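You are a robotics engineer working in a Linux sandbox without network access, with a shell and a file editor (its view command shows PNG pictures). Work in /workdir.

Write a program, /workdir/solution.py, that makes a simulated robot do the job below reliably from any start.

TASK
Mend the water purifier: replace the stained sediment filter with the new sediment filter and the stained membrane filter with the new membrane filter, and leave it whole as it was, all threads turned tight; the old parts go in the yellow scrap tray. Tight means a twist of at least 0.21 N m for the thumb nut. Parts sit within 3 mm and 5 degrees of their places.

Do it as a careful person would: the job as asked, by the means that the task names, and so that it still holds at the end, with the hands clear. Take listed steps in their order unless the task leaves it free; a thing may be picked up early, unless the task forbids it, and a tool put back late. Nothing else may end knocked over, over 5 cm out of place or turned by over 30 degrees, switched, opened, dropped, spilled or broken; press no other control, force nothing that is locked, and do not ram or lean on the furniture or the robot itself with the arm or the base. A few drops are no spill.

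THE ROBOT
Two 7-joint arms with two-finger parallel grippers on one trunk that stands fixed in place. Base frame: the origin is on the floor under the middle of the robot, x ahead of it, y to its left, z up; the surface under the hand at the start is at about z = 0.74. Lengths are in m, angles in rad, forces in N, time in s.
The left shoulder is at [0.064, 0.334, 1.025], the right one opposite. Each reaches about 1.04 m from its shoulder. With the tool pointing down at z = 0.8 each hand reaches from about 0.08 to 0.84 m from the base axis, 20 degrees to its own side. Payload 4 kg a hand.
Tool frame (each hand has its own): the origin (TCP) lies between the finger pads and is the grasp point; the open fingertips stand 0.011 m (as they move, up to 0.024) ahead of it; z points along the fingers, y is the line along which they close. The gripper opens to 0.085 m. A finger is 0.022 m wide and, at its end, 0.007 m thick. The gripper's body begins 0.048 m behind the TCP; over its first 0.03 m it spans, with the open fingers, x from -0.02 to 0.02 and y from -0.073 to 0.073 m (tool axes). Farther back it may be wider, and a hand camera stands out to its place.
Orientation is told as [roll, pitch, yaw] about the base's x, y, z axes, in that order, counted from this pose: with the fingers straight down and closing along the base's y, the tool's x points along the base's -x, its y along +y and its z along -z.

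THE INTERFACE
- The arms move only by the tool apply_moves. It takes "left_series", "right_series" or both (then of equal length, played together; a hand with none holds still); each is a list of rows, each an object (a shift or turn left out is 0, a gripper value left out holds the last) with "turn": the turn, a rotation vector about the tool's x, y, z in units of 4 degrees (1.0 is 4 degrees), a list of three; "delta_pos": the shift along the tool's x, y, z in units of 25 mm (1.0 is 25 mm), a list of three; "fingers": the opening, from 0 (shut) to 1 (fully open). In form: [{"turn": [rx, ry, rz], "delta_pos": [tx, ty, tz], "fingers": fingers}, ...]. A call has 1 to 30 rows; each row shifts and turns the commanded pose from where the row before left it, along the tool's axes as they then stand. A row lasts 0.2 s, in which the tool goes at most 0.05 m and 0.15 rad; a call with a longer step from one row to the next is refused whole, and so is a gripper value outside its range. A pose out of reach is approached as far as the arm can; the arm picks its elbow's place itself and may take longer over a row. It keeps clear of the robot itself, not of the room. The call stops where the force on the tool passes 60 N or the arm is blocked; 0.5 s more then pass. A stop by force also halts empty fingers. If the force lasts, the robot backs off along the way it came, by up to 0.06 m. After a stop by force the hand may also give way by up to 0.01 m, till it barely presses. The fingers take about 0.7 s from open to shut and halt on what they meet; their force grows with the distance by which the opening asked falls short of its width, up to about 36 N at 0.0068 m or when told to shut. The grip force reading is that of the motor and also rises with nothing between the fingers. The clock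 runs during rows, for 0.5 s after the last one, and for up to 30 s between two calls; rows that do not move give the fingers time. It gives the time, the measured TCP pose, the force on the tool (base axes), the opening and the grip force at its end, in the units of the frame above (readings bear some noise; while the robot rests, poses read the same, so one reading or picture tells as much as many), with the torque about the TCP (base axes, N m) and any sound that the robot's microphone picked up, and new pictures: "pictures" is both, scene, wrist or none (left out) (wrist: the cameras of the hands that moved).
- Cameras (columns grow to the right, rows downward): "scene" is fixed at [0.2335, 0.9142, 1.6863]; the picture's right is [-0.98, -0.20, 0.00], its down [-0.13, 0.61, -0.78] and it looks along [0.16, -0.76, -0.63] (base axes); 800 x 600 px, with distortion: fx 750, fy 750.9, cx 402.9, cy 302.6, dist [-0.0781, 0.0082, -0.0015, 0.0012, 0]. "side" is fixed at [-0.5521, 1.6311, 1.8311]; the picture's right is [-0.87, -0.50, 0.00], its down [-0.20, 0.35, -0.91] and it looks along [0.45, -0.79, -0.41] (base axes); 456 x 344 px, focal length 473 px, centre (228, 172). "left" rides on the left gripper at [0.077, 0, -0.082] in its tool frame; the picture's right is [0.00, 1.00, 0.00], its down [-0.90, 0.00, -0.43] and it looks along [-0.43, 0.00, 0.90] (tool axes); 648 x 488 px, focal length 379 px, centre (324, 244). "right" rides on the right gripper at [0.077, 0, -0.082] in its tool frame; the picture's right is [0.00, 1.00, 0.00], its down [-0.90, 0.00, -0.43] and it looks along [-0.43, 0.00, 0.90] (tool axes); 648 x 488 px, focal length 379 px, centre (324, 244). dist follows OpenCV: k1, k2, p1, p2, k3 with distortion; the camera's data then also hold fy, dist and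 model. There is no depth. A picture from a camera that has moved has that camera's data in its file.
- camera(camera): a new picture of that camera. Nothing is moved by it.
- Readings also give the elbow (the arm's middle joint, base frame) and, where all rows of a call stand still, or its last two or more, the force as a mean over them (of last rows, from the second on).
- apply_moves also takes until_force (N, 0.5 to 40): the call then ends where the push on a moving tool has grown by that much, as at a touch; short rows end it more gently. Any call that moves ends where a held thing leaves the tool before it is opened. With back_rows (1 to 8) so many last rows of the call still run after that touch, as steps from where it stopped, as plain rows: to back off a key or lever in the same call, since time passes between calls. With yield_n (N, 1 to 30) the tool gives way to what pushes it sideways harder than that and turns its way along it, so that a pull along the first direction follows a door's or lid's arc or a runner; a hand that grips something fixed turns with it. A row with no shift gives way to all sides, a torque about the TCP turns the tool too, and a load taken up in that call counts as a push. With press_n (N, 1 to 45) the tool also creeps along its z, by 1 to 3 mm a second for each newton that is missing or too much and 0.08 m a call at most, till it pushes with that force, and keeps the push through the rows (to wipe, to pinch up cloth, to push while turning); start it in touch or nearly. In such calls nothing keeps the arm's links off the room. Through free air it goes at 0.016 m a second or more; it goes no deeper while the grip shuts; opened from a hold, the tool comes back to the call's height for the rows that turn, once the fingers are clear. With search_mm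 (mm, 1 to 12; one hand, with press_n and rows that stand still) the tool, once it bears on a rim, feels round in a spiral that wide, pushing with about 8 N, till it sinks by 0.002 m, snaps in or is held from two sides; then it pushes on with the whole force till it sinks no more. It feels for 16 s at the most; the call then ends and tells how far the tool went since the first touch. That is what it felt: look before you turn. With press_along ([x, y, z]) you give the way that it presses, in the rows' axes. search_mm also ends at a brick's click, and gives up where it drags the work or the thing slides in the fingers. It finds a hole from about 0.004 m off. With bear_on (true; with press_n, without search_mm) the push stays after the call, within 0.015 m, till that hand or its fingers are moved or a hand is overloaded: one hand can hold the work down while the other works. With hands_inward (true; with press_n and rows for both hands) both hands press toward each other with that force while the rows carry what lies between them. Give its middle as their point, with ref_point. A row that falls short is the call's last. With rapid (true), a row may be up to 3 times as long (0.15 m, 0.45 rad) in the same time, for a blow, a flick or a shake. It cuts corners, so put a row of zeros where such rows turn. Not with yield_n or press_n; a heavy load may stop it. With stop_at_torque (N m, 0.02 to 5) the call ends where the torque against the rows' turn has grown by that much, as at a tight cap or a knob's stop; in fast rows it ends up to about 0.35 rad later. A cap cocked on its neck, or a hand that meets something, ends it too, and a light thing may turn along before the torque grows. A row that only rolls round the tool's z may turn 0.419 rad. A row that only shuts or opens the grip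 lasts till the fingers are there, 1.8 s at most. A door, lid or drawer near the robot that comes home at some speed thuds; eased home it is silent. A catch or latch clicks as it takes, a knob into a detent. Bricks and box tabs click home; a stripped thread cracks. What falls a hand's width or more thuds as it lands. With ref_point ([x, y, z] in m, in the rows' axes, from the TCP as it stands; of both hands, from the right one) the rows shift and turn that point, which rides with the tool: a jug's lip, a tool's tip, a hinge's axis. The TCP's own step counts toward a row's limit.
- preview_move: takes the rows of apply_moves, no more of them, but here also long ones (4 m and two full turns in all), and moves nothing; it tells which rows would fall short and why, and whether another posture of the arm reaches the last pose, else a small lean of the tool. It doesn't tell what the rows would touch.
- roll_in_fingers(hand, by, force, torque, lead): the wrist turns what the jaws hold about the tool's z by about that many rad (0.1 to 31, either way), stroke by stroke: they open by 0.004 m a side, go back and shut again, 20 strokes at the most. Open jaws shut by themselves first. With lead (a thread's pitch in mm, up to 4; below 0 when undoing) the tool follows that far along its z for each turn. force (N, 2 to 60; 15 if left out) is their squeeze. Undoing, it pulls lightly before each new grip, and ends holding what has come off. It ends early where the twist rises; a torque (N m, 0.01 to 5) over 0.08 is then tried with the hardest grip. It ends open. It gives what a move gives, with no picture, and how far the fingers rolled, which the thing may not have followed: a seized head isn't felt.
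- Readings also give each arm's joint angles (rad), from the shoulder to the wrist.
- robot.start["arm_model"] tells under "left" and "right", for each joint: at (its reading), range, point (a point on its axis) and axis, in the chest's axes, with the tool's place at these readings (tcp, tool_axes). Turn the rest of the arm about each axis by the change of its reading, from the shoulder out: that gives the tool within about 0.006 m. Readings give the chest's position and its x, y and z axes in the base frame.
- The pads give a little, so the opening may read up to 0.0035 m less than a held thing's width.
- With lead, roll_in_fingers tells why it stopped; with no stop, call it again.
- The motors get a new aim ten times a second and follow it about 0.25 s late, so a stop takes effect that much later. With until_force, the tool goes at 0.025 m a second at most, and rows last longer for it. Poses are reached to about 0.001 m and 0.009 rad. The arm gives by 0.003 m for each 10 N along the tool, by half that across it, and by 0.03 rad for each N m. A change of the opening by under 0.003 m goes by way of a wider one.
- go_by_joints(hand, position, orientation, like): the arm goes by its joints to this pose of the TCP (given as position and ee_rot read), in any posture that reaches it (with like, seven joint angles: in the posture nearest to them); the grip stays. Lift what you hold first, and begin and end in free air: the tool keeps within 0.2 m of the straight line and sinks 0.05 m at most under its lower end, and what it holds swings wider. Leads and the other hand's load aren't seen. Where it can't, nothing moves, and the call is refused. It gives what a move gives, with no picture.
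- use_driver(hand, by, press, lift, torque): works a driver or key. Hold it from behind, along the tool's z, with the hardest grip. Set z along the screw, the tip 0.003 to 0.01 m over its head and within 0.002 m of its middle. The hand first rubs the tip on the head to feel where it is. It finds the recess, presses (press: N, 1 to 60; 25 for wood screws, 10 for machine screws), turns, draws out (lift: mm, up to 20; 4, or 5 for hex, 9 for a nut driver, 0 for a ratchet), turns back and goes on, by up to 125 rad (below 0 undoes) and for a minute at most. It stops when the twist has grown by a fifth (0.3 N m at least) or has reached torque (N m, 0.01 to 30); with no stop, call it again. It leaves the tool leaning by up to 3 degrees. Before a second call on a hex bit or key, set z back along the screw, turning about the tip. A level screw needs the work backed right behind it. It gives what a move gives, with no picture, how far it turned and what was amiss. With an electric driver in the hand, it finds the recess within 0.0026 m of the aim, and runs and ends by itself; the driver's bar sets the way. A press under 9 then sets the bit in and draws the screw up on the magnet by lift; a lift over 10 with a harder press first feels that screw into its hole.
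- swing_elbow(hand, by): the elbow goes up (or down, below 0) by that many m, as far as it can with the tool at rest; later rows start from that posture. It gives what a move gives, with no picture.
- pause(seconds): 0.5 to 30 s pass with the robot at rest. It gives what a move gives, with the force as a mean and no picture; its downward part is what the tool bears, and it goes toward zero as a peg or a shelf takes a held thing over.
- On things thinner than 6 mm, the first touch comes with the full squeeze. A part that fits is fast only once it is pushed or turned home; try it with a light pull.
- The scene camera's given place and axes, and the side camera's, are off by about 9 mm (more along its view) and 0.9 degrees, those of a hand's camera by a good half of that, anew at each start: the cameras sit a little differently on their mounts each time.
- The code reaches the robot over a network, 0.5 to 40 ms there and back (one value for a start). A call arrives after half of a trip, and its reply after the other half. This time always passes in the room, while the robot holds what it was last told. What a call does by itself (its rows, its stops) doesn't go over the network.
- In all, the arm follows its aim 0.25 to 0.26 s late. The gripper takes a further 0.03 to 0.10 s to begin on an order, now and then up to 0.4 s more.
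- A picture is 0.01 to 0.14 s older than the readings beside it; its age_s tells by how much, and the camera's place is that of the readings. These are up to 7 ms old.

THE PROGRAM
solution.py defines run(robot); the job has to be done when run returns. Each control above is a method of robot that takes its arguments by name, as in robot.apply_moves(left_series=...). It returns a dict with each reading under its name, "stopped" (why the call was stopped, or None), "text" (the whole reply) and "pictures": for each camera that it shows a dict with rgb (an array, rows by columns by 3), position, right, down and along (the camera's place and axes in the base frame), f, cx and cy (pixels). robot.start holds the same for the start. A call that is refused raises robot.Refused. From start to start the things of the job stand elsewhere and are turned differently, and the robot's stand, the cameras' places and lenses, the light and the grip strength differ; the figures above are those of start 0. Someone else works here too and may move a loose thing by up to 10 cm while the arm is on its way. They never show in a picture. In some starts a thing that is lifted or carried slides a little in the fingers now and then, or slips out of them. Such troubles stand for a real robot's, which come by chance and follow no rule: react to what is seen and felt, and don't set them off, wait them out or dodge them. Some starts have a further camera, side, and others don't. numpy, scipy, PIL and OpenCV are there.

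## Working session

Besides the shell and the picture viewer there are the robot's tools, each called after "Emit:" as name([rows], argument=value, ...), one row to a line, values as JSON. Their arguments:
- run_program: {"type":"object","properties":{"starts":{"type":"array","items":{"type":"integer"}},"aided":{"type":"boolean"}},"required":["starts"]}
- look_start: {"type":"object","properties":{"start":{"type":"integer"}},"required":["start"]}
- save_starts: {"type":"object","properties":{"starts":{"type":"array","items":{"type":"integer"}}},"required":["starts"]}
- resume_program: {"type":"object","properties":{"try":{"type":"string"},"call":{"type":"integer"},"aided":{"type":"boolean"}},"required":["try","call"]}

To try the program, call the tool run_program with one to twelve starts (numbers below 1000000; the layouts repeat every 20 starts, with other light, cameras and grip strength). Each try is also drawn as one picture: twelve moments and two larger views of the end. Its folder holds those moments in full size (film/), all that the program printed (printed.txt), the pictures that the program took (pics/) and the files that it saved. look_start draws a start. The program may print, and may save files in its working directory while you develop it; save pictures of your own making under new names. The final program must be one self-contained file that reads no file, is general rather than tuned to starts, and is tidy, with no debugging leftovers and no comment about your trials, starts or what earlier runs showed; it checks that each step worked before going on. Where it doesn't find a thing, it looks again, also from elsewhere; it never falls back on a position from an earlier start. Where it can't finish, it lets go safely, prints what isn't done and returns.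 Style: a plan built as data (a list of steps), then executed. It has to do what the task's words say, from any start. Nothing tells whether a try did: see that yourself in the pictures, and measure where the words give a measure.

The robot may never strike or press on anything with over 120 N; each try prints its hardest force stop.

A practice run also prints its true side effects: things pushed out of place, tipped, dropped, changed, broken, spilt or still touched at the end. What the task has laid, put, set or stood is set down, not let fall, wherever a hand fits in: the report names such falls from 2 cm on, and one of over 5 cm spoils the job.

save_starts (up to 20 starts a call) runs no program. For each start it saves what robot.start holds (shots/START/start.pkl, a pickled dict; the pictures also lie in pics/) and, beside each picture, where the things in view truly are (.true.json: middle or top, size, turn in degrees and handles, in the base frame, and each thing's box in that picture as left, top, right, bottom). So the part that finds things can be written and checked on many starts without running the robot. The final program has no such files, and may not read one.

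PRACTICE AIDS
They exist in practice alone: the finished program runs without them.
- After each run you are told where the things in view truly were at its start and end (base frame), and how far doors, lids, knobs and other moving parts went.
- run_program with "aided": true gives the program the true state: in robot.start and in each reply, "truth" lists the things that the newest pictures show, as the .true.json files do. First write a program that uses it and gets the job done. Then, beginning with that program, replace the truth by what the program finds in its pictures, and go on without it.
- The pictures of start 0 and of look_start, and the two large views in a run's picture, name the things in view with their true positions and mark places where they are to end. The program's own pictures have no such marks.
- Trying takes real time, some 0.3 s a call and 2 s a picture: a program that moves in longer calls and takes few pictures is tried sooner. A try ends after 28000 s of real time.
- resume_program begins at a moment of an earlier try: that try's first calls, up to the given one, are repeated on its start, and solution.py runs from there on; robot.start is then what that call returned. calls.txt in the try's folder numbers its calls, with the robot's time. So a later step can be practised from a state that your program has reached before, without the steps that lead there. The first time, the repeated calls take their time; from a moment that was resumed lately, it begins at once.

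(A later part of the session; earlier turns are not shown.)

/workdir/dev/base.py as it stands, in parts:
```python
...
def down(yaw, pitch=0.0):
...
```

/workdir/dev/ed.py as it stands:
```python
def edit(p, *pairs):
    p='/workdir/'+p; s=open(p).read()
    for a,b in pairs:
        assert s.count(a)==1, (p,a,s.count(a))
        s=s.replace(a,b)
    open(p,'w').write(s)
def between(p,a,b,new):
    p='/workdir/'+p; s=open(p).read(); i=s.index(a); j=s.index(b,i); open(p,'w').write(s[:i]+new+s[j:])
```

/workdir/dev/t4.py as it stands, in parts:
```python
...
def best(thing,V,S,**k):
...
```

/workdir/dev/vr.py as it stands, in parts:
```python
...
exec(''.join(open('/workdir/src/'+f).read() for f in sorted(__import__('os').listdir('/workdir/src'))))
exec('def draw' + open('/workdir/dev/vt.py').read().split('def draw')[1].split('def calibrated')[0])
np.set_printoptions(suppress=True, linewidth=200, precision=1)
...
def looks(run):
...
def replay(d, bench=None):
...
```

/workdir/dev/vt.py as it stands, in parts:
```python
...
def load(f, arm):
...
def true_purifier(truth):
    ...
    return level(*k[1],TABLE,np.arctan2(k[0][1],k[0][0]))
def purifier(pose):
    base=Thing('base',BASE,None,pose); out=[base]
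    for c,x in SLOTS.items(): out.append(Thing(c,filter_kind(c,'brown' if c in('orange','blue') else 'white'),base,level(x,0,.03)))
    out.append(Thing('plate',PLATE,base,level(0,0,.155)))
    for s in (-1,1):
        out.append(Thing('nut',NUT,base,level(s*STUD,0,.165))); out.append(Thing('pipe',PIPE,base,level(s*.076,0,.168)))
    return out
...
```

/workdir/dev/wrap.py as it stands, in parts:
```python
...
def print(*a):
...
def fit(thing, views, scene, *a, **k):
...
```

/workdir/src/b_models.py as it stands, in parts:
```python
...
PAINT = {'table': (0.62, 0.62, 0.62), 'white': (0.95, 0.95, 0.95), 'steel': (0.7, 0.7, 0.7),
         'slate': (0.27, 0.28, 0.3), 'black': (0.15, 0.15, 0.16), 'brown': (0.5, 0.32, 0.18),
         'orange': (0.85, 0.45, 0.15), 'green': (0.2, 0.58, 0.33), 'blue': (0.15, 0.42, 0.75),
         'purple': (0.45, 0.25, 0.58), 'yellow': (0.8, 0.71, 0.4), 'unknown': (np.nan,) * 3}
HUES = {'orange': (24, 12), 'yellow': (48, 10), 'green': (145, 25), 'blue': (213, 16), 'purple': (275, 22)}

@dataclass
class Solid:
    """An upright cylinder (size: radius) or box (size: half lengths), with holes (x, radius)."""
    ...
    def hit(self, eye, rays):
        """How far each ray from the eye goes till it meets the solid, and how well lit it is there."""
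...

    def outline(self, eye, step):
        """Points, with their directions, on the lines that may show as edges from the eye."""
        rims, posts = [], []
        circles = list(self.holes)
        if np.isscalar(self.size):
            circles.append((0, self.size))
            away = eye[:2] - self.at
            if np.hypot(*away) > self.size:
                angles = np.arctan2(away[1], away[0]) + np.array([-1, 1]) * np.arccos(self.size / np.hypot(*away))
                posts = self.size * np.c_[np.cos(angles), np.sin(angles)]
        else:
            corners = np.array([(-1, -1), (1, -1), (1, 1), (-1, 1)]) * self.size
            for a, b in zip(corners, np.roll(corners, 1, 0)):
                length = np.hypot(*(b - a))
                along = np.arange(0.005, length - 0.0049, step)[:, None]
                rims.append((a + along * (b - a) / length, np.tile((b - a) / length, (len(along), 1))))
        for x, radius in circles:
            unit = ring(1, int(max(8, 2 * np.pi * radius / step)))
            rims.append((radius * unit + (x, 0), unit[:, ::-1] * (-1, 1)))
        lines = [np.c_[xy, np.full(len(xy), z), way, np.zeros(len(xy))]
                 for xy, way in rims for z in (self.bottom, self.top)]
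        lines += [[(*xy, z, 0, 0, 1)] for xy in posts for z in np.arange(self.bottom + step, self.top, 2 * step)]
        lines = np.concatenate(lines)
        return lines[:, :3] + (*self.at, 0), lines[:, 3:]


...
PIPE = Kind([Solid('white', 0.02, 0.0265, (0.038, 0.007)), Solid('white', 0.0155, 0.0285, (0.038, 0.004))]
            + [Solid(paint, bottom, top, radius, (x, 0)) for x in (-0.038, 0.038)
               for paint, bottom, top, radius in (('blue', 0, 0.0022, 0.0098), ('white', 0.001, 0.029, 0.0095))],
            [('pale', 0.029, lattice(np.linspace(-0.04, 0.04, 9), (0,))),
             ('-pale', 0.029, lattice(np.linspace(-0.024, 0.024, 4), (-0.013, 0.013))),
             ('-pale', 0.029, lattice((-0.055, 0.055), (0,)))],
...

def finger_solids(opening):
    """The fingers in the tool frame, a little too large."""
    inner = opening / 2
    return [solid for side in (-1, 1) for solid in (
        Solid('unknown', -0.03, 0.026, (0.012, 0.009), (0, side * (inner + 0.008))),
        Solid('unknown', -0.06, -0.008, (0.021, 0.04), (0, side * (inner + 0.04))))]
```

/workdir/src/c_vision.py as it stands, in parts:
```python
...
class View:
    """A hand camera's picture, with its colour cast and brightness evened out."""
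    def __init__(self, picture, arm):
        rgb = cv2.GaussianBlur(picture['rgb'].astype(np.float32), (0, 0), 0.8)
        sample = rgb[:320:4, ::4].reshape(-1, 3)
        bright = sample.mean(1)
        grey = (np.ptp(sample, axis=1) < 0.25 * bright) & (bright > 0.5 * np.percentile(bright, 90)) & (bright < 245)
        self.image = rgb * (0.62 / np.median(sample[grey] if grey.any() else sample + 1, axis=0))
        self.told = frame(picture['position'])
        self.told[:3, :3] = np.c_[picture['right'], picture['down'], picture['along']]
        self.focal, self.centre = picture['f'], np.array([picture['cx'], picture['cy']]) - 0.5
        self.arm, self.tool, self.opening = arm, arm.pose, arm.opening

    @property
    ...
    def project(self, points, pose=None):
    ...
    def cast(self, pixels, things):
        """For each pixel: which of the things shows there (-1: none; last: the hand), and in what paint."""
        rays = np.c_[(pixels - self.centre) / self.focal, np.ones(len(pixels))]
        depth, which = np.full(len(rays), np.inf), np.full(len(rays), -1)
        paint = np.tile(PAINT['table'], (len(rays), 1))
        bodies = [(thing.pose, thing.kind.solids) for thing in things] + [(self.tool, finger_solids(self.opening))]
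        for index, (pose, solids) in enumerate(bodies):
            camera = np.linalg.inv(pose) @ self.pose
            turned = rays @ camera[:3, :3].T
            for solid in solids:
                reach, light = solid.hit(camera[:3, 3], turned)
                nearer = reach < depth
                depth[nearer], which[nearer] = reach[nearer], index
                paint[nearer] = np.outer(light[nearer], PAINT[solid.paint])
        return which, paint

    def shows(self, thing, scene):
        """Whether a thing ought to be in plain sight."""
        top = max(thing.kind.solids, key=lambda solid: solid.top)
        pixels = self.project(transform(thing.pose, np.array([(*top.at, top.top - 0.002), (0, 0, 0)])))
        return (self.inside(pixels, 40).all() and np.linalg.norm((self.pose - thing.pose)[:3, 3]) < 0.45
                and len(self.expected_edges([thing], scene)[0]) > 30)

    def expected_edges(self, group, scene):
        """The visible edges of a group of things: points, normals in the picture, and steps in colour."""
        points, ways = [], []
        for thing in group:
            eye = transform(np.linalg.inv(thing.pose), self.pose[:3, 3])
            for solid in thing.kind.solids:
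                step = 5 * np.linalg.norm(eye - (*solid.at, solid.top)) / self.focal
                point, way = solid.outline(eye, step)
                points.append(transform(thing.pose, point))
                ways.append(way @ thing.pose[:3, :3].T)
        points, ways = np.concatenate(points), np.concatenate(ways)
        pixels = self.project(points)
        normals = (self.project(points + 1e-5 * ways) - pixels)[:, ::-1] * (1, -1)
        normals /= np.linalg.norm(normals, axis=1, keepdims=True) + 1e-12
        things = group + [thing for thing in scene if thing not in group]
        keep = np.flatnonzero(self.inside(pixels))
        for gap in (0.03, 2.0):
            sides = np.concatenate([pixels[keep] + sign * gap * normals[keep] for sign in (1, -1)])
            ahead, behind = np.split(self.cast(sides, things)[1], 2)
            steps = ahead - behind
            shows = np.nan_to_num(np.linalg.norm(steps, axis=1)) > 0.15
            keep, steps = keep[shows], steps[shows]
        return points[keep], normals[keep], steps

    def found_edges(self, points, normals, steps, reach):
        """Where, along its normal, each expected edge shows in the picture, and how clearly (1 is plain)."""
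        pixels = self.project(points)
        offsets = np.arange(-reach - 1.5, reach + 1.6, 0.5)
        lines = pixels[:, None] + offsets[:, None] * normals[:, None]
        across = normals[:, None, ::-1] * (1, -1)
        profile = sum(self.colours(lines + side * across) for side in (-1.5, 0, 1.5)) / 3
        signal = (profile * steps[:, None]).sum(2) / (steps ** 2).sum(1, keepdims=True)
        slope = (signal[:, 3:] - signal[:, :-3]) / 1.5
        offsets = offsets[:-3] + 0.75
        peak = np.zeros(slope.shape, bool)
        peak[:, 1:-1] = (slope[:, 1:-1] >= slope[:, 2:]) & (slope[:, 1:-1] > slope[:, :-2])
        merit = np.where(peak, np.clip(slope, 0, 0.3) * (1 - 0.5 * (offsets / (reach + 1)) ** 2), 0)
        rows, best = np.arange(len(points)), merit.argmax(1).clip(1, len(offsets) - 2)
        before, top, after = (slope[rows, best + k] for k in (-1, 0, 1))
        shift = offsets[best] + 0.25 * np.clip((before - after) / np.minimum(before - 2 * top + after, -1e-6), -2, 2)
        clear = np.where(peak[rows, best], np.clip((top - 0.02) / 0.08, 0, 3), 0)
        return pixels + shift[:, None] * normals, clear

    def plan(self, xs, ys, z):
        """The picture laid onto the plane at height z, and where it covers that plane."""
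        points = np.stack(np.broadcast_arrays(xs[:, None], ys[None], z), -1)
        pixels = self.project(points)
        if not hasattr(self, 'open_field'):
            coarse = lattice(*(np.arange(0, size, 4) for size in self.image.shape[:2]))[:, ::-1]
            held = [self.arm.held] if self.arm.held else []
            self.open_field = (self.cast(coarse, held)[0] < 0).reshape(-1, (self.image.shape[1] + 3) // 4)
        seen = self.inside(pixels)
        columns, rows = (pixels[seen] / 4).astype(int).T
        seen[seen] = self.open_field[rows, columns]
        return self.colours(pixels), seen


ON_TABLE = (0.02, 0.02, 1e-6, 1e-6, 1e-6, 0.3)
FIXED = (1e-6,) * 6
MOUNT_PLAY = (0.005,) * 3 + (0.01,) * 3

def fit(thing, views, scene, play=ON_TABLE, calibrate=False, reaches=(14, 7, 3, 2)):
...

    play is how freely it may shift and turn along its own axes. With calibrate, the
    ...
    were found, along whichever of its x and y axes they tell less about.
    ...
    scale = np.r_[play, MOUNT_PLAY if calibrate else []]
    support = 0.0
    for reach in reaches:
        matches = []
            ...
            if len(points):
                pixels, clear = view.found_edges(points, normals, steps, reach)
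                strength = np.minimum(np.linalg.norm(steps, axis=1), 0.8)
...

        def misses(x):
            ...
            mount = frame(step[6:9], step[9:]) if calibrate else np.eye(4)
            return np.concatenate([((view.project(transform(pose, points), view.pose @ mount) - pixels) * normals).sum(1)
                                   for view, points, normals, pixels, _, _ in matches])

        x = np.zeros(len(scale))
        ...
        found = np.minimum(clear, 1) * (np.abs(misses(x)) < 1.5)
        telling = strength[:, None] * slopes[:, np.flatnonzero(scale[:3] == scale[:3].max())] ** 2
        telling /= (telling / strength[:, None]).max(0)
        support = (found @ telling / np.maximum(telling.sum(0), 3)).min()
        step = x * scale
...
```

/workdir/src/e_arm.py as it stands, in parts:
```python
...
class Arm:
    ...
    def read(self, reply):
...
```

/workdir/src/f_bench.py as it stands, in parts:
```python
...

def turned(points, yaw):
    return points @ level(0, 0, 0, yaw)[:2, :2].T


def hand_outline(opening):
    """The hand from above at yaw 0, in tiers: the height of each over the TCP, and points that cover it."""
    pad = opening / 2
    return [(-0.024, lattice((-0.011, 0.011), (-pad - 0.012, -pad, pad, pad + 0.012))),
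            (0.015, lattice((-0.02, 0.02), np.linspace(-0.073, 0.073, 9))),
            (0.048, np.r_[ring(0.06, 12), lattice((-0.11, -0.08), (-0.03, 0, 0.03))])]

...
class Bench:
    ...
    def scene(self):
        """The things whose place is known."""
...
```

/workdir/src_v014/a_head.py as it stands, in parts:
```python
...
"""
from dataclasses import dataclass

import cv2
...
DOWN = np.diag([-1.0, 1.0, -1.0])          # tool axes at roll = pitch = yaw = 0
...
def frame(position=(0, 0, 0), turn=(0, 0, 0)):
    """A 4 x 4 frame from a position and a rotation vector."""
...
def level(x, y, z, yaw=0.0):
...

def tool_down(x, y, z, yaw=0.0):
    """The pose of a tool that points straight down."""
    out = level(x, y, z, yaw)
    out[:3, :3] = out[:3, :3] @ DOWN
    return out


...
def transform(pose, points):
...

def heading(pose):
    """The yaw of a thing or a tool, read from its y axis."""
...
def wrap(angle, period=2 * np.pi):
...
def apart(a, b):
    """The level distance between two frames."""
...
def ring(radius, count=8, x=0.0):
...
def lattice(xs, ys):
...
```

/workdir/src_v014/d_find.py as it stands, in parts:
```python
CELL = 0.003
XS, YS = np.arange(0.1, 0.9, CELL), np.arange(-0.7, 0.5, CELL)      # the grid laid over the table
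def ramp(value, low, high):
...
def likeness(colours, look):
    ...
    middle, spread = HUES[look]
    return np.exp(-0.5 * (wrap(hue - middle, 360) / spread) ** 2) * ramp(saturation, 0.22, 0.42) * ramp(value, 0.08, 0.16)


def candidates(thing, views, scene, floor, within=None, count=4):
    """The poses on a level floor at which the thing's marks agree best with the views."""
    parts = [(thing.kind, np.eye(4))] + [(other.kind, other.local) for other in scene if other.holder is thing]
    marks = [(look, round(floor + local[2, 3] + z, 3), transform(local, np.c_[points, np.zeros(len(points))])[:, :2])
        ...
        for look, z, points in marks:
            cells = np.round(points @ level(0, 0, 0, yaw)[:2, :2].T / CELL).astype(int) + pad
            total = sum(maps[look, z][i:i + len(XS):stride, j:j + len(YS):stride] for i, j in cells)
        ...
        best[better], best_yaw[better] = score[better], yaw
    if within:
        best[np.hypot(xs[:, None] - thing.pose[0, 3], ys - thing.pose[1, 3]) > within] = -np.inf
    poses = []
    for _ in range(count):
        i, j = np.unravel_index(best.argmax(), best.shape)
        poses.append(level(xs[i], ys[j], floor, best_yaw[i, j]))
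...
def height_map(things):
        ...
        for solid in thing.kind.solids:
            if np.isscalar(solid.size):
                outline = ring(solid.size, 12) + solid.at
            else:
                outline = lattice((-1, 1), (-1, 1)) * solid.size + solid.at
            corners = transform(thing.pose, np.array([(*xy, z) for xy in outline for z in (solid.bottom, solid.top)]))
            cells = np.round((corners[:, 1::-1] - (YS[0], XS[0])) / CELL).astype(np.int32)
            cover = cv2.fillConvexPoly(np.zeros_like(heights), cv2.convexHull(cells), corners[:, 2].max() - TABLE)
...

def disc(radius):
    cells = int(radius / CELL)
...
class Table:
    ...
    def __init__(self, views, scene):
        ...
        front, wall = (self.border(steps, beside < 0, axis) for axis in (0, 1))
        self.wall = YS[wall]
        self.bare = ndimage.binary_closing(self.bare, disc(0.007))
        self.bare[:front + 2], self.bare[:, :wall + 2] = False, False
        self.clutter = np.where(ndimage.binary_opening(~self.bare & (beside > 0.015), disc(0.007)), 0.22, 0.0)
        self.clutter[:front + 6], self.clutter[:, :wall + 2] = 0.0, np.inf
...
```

```bash
cd /workdir && cat > dev/t20.py <<'E'
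exec(open('/workdir/dev/vr.py').read())
for run in ('022_start22','022_start27'):
    L=looks(run); d=list(L.values())[3]
    for x in d['truth']: print({k:v for k,v in x.items() if k not in('box',)})
    break
E
python3 dev/t20.py | cut -c1-250; cat dev/t15.py | head -40
```

```text
{'name': 'purifier base', 'centre': [0.42, -0.061, 0.829], 'size': [0.36, 0.11, 0.179], 'yaw': -86.0, 'tilt': 0, 'foot_top_z': [0.74, 0.919]}
{'name': 'sediment filter', 'centre': [0.584, -0.053, 0.816], 'size': [0.052, 0.052, 0.152], 'yaw': -85.0, 'tilt': 0, 'foot_top_z': [0.74, 0.892]}
{'name': 'carbon filter', 'centre': [0.417, -0.023, 0.846], 'size': [0.052, 0.052, 0.152], 'yaw': -86.0, 'tilt': 0, 'foot_top_z': [0.77, 0.922]}
{'name': 'membrane filter', 'centre': [0.607, 0.123, 0.816], 'size': [0.052, 0.052, 0.152], 'yaw': -86.0, 'tilt': 0, 'foot_top_z': [0.74, 0.892]}
{'name': 'polishing filter', 'centre': [0.429, -0.175, 0.846], 'size': [0.052, 0.052, 0.152], 'yaw': -86.0, 'tilt': 0, 'foot_top_z': [0.77, 0.922]}
{'name': 'clamp plate', 'centre': [0.42, -0.061, 0.912], 'size': [0.35, 0.048, 0.034], 'yaw': -86.0, 'tilt': 0, 'foot_top_z': [0.895, 0.929]}
{'name': 'link pipe', 'centre': [0.414, 0.014, 0.923], 'size': [0.095, 0.019, 0.031], 'yaw': -86.0, 'tilt': 0, 'foot_top_z': [0.908, 0.939]}
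{'name': 'link pipe', 'centre': [0.426, -0.137, 0.923], 'size': [0.095, 0.019, 0.031], 'yaw': -86.0, 'tilt': 0, 'foot_top_z': [0.908, 0.939]}
{'name': 'thumb nut', 'centre': [0.407, 0.098, 0.914], 'size': [0.03, 0.03, 0.018], 'yaw': -86.0, 'tilt': 0, 'foot_top_z': [0.905, 0.923]}
{'name': 'thumb nut', 'centre': [0.432, -0.221, 0.914], 'size': [0.03, 0.03, 0.018], 'yaw': -86.0, 'tilt': 0, 'foot_top_z': [0.905, 0.923]}
{'name': 'stained sediment filter', 'centre': [0.411, 0.052, 0.846], 'size': [0.052, 0.052, 0.152], 'yaw': -86.0, 'tilt': 0, 'foot_top_z': [0.77, 0.922]}
{'name': 'stained membrane filter', 'centre': [0.423, -0.099, 0.846], 'size': [0.052, 0.052, 0.152], 'yaw': -86.0, 'tilt': 0, 'foot_top_z': [0.77, 0.922]}
{'name': 'scrap', 'top': [0.434, -0.374, 0.744], 'size': [0.144, 0.194], 'yaw': -99.0}
{'name': 'orange gas can', 'centre': [0.46, 0.425, 0.805], 'size': [0.065, 0.065, 0.13], 'yaw': -90.0, 'tilt': 0, 'foot_top_z': [0.74, 0.87]}
{'name': 'green battery', 'centre': [0.405, 0.36, 0.765], 'size': [0.014, 0.014, 0.05], 'yaw': -90.0, 'tilt': 0, 'foot_top_z': [0.74, 0.79]}
{'name': 'gas knob', 'centre': [0.365, 0.425, 0.749], 'size': [0.034, 0.034, 0.019], 'yaw': -20.0, 'tilt': 0, 'foot_top_z': [0.74, 0.759]}
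exec(open('/workdir/dev/vr.py').read())
import collections
src=open('/workdir/src/c_vision.py').read()
variant=sys.argv[1]
if variant=='sq':
    src=src.replace("np.clip((top - 0.02) / 0.08, 0, 1), 0)","np.clip((top - 0.02) / 0.08, 0, 3), 0)").replace("found = clear * (","found = np.minimum(clear, 1) * (")
exec(src)
R=collections.defaultdict(list)
for run in ('014_start0','014_start3','014_start6'):
    for n,d in looks(run).items():
        if n<28 or (run=='014_start0' and n>392): continue
        B,v=replay(d)
        for p in B.scene:
            if p.holder is not None or p is B.base or not v.shows(p,B.scene): continue
            p0=p.local; dist=np.linalg.norm((v.pose-p.pose)[:3,3])
            if dist>0.4: continue
            out=[]
            for off,reaches in (((0,0,0,0),(3,2)),((0,0,0,0),(14,7,3,2)),((0.004,0.003,0,0.02),(14,7,3,2))):
                p.local=p0@level(*off); s=fit(p,[v],B.scene,reaches=reaches); out+=[s,np.hypot(*err(d,p)[:2])]
            p.local=p0
            R[p.name.split()[-1],dist<0.24].append(out)
for k in sorted(R):
    a=np.array(R[k]); print(k,len(a),' | '.join('sup %.2f %.2f err %.1f %.1f %.1f'%(np.min(a[:,i]),np.median(a[:,i]),*np.nanpercentile(a[:,i+1],[50,90,100])) for i in (0,2,4)))
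```

```bash
cd /workdir && cp -r src src_v022 && cat > dev/t21.py <<'E'
exec(open('/workdir/dev/vr.py').read())
import os
for s in range(20):
    f=glob.glob(f'/workdir/shots/{s}/**/*scene.true.json',recursive=True)
    if not f: continue
    T=json.load(open(f[0])); T=T if isinstance(T,list) else T.get('things',T)
    y={x['name']:x.get('yaw') for x in T}
    print(s,[y.get(k) for k in('purifier base','carbon filter','sediment filter','membrane filter')],end='; ')
E
python3 dev/t21.py; cat > dev/t22.py <<'E'
exec(open('/workdir/dev/vr.py').read())
exec('NOM='+open('/workdir/dev/vt.py').read().split('NOM=')[1].split('def purifier')[0])
import collections
if 'top' in sys.argv:
    PAINT['snow']=(1.2,1.2,1.2); PIPE.solids+= [Solid('snow',0.0289,0.0291,0.0085,(x,0)) for x in (-0.038,0.038)]
R=collections.defaultdict(list)
for s in (21,22,24,25,27,28,30,31,32,33):
    L=list(looks(f'022_start{s}').values())
    T=true_purifier(max((d['truth'] for d in L[:8]),key=len))
    for a,b in zip(L,L[1:]):
        held=[n for n,(h,_,_) in a['things'].items() if h==a['arm']]
        if not held or b['things'][held[0]][0]!=a['arm'] or not 0.05<apart(a['tool'],b['tool'])<0.07: continue
        B,va=replay(a); h=va.arm.held; B2,vb=replay(b); S=[t for t in B.scene if t is not h]
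        if apart(B.base.local,T)>0.005: continue
        for v,hh in ((va,h),(vb,vb.arm.held)):
            def cast(p,things,v=v,hh=hh): return View.cast(v,p,things+[hh])
            v.cast=cast
        vb.arm.mount=va.arm.mount; row=[]; p0=B.base.local
        def e():
            seat=B.seats[h.name]; d=np.linalg.inv(T@seat)@B.base.local@seat; return [d[0,3]*1000,d[1,3]*1000]
        fit(B.base,[va],S); row+=e(); fit(B.base,[vb],S); row+=e(); fit(B.base,[va,vb],S,reaches=(7,3,2)); row+=e()
        R[h.name.split()[-1]].append(row)
for k,a in R.items():
    a=np.array(a); print(k,len(a),' | '.join('%s rms %.2f %.2f max %.1f %.1f'%(n,*np.sqrt((a[:,i:i+2]**2).mean(0)),*np.abs(a[:,i:i+2]).max(0)) for n,i in(('aside',0),('over',2),('joint',4))))
E
echo; (OMP_NUM_THREADS=1 python3 dev/t22.py > /tmp/a.txt 2>&1 &  OMP_NUM_THREADS=1 python3 dev/t22.py top > /tmp/b.txt 2>&1; wait); cat /tmp/a.txt /tmp/b.txt
```

```text
0 [-128.0, -128.0, -139.0, -15.0]; 1 [-156.0, -156.0, 93.0, -25.0]; 2 [-86.0, -86.0, -85.0, -86.0]; 3 [-131.0, -131.0, 173.0, -134.0]; 4 [-105.0, -105.0, -22.0, 20.0]; 5 [-97.0, -97.0, 1.0, -111.0]; 6 [-58.0, -58.0, -127.0, -176.0]; 7 [-131.0, -131.0, 9.0, -37.0]; 8 [-87.0, -87.0, 71.0, 170.0]; 9 [-59.0, -59.0, -88.0, 21.0]; 10 [-123.0, -123.0, -87.0, -177.0]; 11 [-96.0, -96.0, 152.0, -133.0]; 12 [-90.0, -90.0, 148.0, -130.0]; 13 [-88.0, -88.0, 13.0, -155.0]; 14 [-47.0, -47.0, 6.0, -111.0]; 15 [-99.0, -99.0, -132.0, 20.0]; 16 [-44.0, -44.0, 174.0, 70.0]; 17 [-85.0, -85.0, 65.0, 86.0]; 18 [-80.0, -80.0, -162.0, -57.0]; 19 [-101.0, -101.0, 142.0, 43.0]; 
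filter 22 aside rms 0.60 0.58 max 1.2 1.5 | over rms 0.68 0.49 max 1.7 0.8 | joint rms 0.68 0.46 max 1.7 0.8
nut 17 aside rms 0.62 0.94 max 1.2 1.9 | over rms 0.64 0.72 max 1.3 1.7 | joint rms 0.63 0.80 max 1.2 1.7
pipe 16 aside rms 0.73 0.98 max 1.1 1.6 | over rms 1.66 0.91 max 3.1 1.5 | joint rms 0.72 0.90 max 1.2 1.4
filter 22 aside rms 0.60 0.58 max 1.2 1.5 | over rms 0.68 0.49 max 1.7 0.8 | joint rms 0.68 0.45 max 1.7 0.8
nut 17 aside rms 0.62 0.94 max 1.2 1.9 | over rms 0.64 0.72 max 1.3 1.7 | joint rms 0.63 0.80 max 1.2 1.7
pipe 16 aside rms 0.73 0.98 max 1.1 1.6 | over rms 1.67 0.91 max 3.1 1.5 | joint rms 0.72 0.90 max 1.2 1.4
```

```bash
cd /workdir && cat > /tmp/e1.py <<'E'
exec(open('/workdir/dev/ed.py').read())
edit('src/a_head.py',
("from dataclasses import dataclass\n","from dataclasses import dataclass, field, replace\n"),
('''def tool_down(x, y, z, yaw=0.0):
    """The pose of a tool that points straight down."""
    out = level(x, y, z, yaw)
    out[:3, :3] = out[:3, :3] @ DOWN
    return out
''','''def tool_down(x, y, z, yaw=0.0, lean=0.0):
    """The pose of a tool that points down; a lean brings its camera's side up."""
    out = level(x, y, z, yaw) @ frame(turn=(0, lean, 0))
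    out[:3, :3] = out[:3, :3] @ DOWN
    return out


def plumb(tool):
    return tool_down(*tool[:3, 3], heading(tool))
'''),
('''def heading(pose):''','''def turned(points, yaw):
    return points @ level(0, 0, 0, yaw)[:2, :2].T


def turn_between(a, b):
    """The rotation vector, in the base frame, that turns frame a into frame b."""
    return Rotation.from_matrix(b[:3, :3] @ a[:3, :3].T).as_rotvec()


def heading(pose):'''))
edit('src/b_models.py',
("'yellow': (0.8, 0.71, 0.4), 'unknown': (np.nan,) * 3}","'yellow': (0.8, 0.71, 0.4), 'gloss': (1.2, 1.2, 1.2),\n         'unknown': (np.nan,) * 3}"),
('''    def outline(self, eye, step):''','''    def corners(self):
        """Points that span the solid."""
        around = ring(self.size, 12) if np.isscalar(self.size) else lattice((-1, 1), (-1, 1)) * self.size
        return np.array([(*xy, z) for xy in around + self.at for z in (self.bottom, self.top)])

    def outline(self, eye, step):'''))
between('src/b_models.py','@dataclass\nclass Kind:','def finger_solids','''@dataclass(eq=False)
class Hold:
    """A way to hold a thing."""
    tool: np.ndarray            # the tool's pose in the thing's frame
    width: float                # the opening that reads while it is held
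    opening: float              # the opening with which the hand comes and goes
    turns: tuple = (0.0, np.pi)     # turns of the tool about the vertical that serve as well


@dataclass(eq=False)
class Kind:
    """A kind of thing as it stands or lies, in a level frame on the surface under it."""
    solids: list
    marks: list                 # (look, height, points) for the coarse search; '-' negates a look
    period: float               # the turn after which it looks the same; 0 if it is round
    hold: Hold = None
    slant: Hold = None          # of a fallen thing: the hold in which a quarter turn brings it nearer to upright
    body: np.ndarray = field(default_factory=frame)     # the frame of the solids
    faint: bool = False         # whether it may look darker than the table as well as lighter

    @property
    def top(self):
        return max(solid.top for solid in self.solids)


YAWS = np.radians(np.arange(0, 360, 15))
QUARTER = np.pi / 2


def filter_kinds(colour, body):
    """A filter standing, and lying."""
    solids = [Solid(body, 0, 0.1243, 0.0252), Solid(colour if body == 'white' else body, 0.04, 0.1128, 0.0256),
              Solid(colour, 0.12, 0.137, 0.0118), Solid(body, 0.13, 0.151, 0.005)]
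    shell, label = ('white', colour) if body == 'white' else ('orange', 'orange')
    standing = Kind(solids, [(colour, 0.137, ring(0.0085)), (shell, 0.124, ring(0.02)), (label, 0.08, ring(0.008))],
                    0, Hold(tool_down(0, 0, 0.115), 0.049, 0.08, YAWS))
    lying = Kind(solids, [(colour, 0.026, lattice((0.06, 0.064), (-0.005, 0.005))),
                          (label, 0.026, lattice((-0.02, 0, 0.02, 0.035), (-0.017, 0, 0.017))),
                          (shell, 0.026, lattice((-0.06, -0.045), (-0.017, 0, 0.017))),
                          ('-' + label, 0.026, lattice((-0.02, 0.03), (-0.04, 0.04)))],
                 2 * np.pi, Hold(tool_down(0, 0, 0.029), 0.049, 0.08),
                 Hold(tool_down(0.027, 0, 0.03, lean=0.75), 0.049, 0.08, (0.0,)),
                 frame((-0.07, 0, 0.0256), (0, QUARTER, 0)))
    return standing, lying


SLOTS = {'orange': -0.114, 'green': -0.038, 'blue': 0.038, 'purple': 0.114}
STUD = 0.16
BASE = Kind([Solid('white', 0, 0.031, (0.1793, 0.0544))]
            + [Solid(colour, 0.03, 0.048, 0.031, (x, 0), ((0, 0.026),)) for colour, x in SLOTS.items()]
            + [Solid('steel', 0.03, 0.178, 0.004, (x, 0)) for x in (-STUD, STUD)]
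            + [Solid('blue', 0.03, 0.042, 0.0076, (x, 0.038)) for x in (-STUD, STUD)],
            [(colour, 0.045, ring(0.028, x=x)) for colour, x in SLOTS.items()], 2 * np.pi)
TRAY = Kind([Solid('yellow', 0, 0.045, (0.074, 0.099))],
            [('yellow', 0.045, lattice((-0.065, 0, 0.065), (-0.09, -0.03, 0.03, 0.09))),
             ('-yellow', 0.045, lattice((-0.09, 0.09), (-0.08, 0, 0.08))),
             ('-yellow', 0.045, lattice((-0.055, 0, 0.055), (-0.115, 0.115)))], np.pi)
HOLES = tuple((x, 0.0122) for x in SLOTS.values()) + ((-STUD, 0.0048), (STUD, 0.0048))
PLATE = Kind([Solid('slate', 0, 0.01, (0.1752, 0.024), holes=HOLES), Solid('slate', 0.01, 0.034, (0.017, 0.006)),
              Solid('unknown', 0, 0.0001, (0.17, 0.013))],
             [('dark', 0.01, lattice(np.linspace(-0.165, 0.165, 12), (-0.017, 0.017))),
              ('-dark', 0.01, lattice(np.linspace(-0.15, 0.15, 6), (-0.034, 0.034))),
              ('-dark', 0.01, lattice((-0.187, 0.187), (-0.012, 0.012)))],
             np.pi, Hold(tool_down(0, 0, 0.038), 0.012, 0.036))


def nut_marks(z):
    return [('dark', z, ring(0.008)), ('-dark', z, ring(0.025, 12))]


NUT = Kind([Solid('black', 0, 0.006, 0.009), Solid('black', 0.006, 0.0175, 0.0147)], nut_marks(0.0175),
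           0, Hold(tool_down(0, 0, 0.028), 0.028, 0.044, YAWS))
NUT_SLANT = Hold(tool_down(0.014, 0, 0.025, lean=0.96), 0.028, 0.044, (0.0,))
NUT_ON_EDGE = Kind(NUT.solids, nut_marks(0.0145), 2 * np.pi, Hold(tool_down(0, 0, 0.027), 0.028, 0.044), NUT_SLANT,
                   frame((-0.012, 0, 0.0145), (0, QUARTER, 0)))
NUT_UPSIDE_DOWN = replace(NUT, marks=nut_marks(0.0115), hold=replace(NUT.hold, tool=tool_down(0, 0, 0.0255)),
                          slant=NUT_SLANT, body=frame((0, 0, 0.0175), (0, np.pi, 0)))


def pipe_marks(z):
    return [('pale', z, lattice(np.linspace(-0.04, 0.04, 9), (0,))),
            ('-pale', z, lattice(np.linspace(-0.02, 0.02, 4), (-0.014, 0.014))),
            ('-pale', z, lattice((-0.056, 0.056), (0,)))]


PIPE = Kind([Solid('white', 0.02, 0.0265, (0.038, 0.007)), Solid('white', 0.0155, 0.0285, (0.038, 0.004))]
            + [Solid(*part, (x, 0)) for x in (-0.038, 0.038)
               for part in (('blue', 0, 0.0022, 0.0098), ('white', 0.001, 0.029, 0.0095),
                            ('gloss', 0.0289, 0.0291, 0.0085))],
            pipe_marks(0.029), np.pi, Hold(tool_down(0, 0, 0.03), 0.0136, 0.04), faint=True)
PIPE_ON_SIDE = Kind(PIPE.solids, pipe_marks(0.013), 2 * np.pi, Hold(tool_down(0, 0, 0.026), 0.0136, 0.04),
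                    Hold(tool_down(0.038, -0.0135, 0.0285, -QUARTER, lean=-0.52), 0.018, 0.036, (0.0,)),
                    frame((0, -0.022, 0.0096), (-QUARTER, 0, 0)), faint=True)
PIPE_UPSIDE_DOWN = replace(PIPE_ON_SIDE, marks=pipe_marks(0.012), period=np.pi,
                           slant=Hold(tool_down(0.038, 0.0125, 0.039, QUARTER, lean=0.96), 0.018, 0.036, (0.0,)),
                           body=frame((0, 0, 0.03), (np.pi, 0, 0)))
NUTS = NUT, NUT_ON_EDGE, NUT_UPSIDE_DOWN
PIPES = PIPE, PIPE_ON_SIDE, PIPE_UPSIDE_DOWN


class Thing:
    """A thing and where it is: loose (holder None), in another thing, or in a hand.

    Its kinds are the ways in which it may rest: upright, and then each a quarter turn farther from that.
    """

    def __init__(self, name, kinds, holder=None, local=None):
        self.name, self.kinds, self.kind, self.holder, self.local = name, kinds, kinds[0], holder, local
        self.lost = local is None

    @property
    def pose(self):
        return self.local if self.holder is None else self.holder.pose @ self.local

    @property
    def body(self):
        return self.pose @ self.kind.body

    @property
    def hang(self):
        """How far below the TCP it reaches when it is carried."""
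        return self.kinds[0].hold.tool[2, 3]

    def put(self, pose, holder=None):
        self.holder = holder
        self.local = pose if holder is None else np.linalg.inv(holder.pose) @ pose

    def lose(self):
        self.put(self.pose)
        self.lost = True

    def turn_up(self):
        """Count it as of the kind that is a quarter turn nearer to upright."""
        before, self.kind = self.kind, self.kinds[self.kinds.index(self.kind) - 1]
        self.local = self.local @ before.body @ np.linalg.inv(self.kind.body)


''')
edit('src/c_vision.py',
('''        self.arm, self.tool, self.opening = arm, arm.pose, arm.opening
''','''        self.arm, self.open_field = arm, None
        self.hand = [(arm.pose, finger_solids(arm.opening))]
        if arm.held:
            self.hand.append((arm.held.body, arm.held.kind.solids))
'''),
('''        """For each pixel: which of the things shows there (-1: none; last: the hand), and in what paint."""
''','''        """For each pixel: whether it shows the table past the things and the hand, and what paint it shows."""
'''),
('''        depth, which = np.full(len(rays), np.inf), np.full(len(rays), -1)
        paint = np.tile(PAINT['table'], (len(rays), 1))
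        bodies = [(thing.pose, thing.kind.solids) for thing in things] + [(self.tool, finger_solids(self.opening))]
        for index, (pose, solids) in enumerate(bodies):
            camera = np.linalg.inv(pose) @ self.pose
            turned = rays @ camera[:3, :3].T
            for solid in solids:
                reach, light = solid.hit(camera[:3, 3], turned)
                nearer = reach < depth
                depth[nearer], which[nearer] = reach[nearer], index
                paint[nearer] = np.outer(light[nearer], PAINT[solid.paint])
        return which, paint
''','''        depth, paint = np.full(len(rays), np.inf), np.tile(PAINT['table'], (len(rays), 1))
        for body, solids in [(thing.body, thing.kind.solids) for thing in things] + self.hand:
            camera = np.linalg.inv(body) @ self.pose
            ways = rays @ camera[:3, :3].T
            for solid in solids:
                reach, light = solid.hit(camera[:3, 3], ways)
                nearer = reach < depth
                depth[nearer], paint[nearer] = reach[nearer], np.outer(light[nearer], PAINT[solid.paint])
        return np.isinf(depth), paint
'''),
('''        top = max(thing.kind.solids, key=lambda solid: solid.top)
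        pixels = self.project(transform(thing.pose, np.array([(*top.at, top.top - 0.002), (0, 0, 0)])))
''','''        pixels = self.project(transform(thing.body, np.array([(0, 0, 0), (0, 0, thing.kind.top)])))
'''),
("eye = transform(np.linalg.inv(thing.pose), self.pose[:3, 3])","body = thing.body\n            eye = transform(np.linalg.inv(body), self.pose[:3, 3])"),
("points.append(transform(thing.pose, point))\n                ways.append(way @ thing.pose[:3, :3].T)","points.append(transform(body, point))\n                ways.append(way @ body[:3, :3].T)"),
("def found_edges(self, points, normals, steps, reach):","def found_edges(self, points, normals, steps, reach, faint):"),
("        offsets = offsets[:-3] + 0.75\n","        if faint:\n            slope = np.maximum(slope, -0.5 * slope)\n        offsets = offsets[:-3] + 0.75\n"),
('''        if not hasattr(self, 'open_field'):
            coarse = lattice(*(np.arange(0, size, 4) for size in self.image.shape[:2]))[:, ::-1]
            held = [self.arm.held] if self.arm.held else []
            self.open_field = (self.cast(coarse, held)[0] < 0).reshape(-1, (self.image.shape[1] + 3) // 4)
''','''        if self.open_field is None:
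            coarse = lattice(*(np.arange(0, size, 4) for size in self.image.shape[:2]))[:, ::-1]
            self.open_field = self.cast(coarse, [])[0].reshape(-1, (self.image.shape[1] + 3) // 4)
'''),
("FIXED = (1e-6,) * 6\n","PROPPED = (0.02, 0.02, 0.01, 0.1, 0.1, 0.3)\nFIXED = (1e-6,) * 6\n"),
("    support = 0.0\n    for reach","    scale[5] *= thing.kind.period > 0\n    support = 0.0\n    for reach"),
("view.found_edges(points, normals, steps, reach)","view.found_edges(points, normals, steps, reach, thing.kind.faint)"),
('''            return np.concatenate([((view.project(transform(pose, points), view.pose @ mount) - pixels) * normals).sum(1)
                                   for view, points, normals, pixels, _, _ in matches])
''','''            return np.concatenate([(view.project(transform(pose, points), view.pose @ mount) - pixels) * normals
                                   for view, points, normals, pixels, _, _ in matches]).sum(1)
'''),
('''        telling = strength[:, None] * slopes[:, np.flatnonzero(scale[:3] == scale[:3].max())] ** 2
        telling /= (telling / strength[:, None]).max(0)
''','''        telling = strength[:, None] * (slopes[:, :2] / np.abs(slopes[:, :2]).max(0)) ** 2
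'''))
edit('src/d_find.py',
("    return np.exp(-0.5 * (wrap(hue - middle, 360) / spread) ** 2) * ramp(saturation, 0.22, 0.42) * ramp(value, 0.08, 0.16)\n",
 "    near = np.exp(-0.5 * (wrap(hue - middle, 360) / spread) ** 2)\n    return near * ramp(saturation, 0.22, 0.42) * ramp(value, 0.08, 0.16)\n"),
('''def candidates(thing, views, scene, floor, within=None, count=4):
    """The poses on a level floor at which the thing's marks agree best with the views."""
''','''def candidates(thing, views, scene, floor, allowed, count=4):
    """The poses on the allowed cells of a level floor at which the thing's marks agree best with the views."""
'''),
("np.round(points @ level(0, 0, 0, yaw)[:2, :2].T / CELL)","np.round(turned(points, yaw) / CELL)"),
('''    if within:
        best[np.hypot(xs[:, None] - thing.pose[0, 3], ys - thing.pose[1, 3]) > within] = -np.inf
    poses = []
    for _ in range(count):
''','''    best[~allowed[::stride, ::stride]] = -np.inf
    poses = []
    while len(poses) < count and best.max() > -np.inf:
'''),
('''            if np.isscalar(solid.size):
                outline = ring(solid.size, 12) + solid.at
            else:
                outline = lattice((-1, 1), (-1, 1)) * solid.size + solid.at
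            corners = transform(thing.pose, np.array([(*xy, z) for xy in outline for z in (solid.bottom, solid.top)]))
''','''            corners = transform(thing.body, solid.corners())
'''),
('''def disc(radius):''','''def around(pose, radius):
    """The cells of the grid within some distance of a pose."""
    return np.hypot(XS[:, None] - pose[0, 3], YS - pose[1, 3]) < radius


def disc(radius):'''),
('''        self.wall = YS[wall]
        self.bare = ndimage.binary_closing(self.bare, disc(0.007))
        self.bare[:front + 2], self.bare[:, :wall + 2] = False, False
''','''        self.wall = YS[wall]
        self.top = (XS[:, None] > XS[front + 1]) & (YS > YS[wall + 1])
        self.bare = ndimage.binary_closing(self.bare, disc(0.007)) & self.top
'''))
E
python3 /tmp/e1.py
```

```text
(no output)
```

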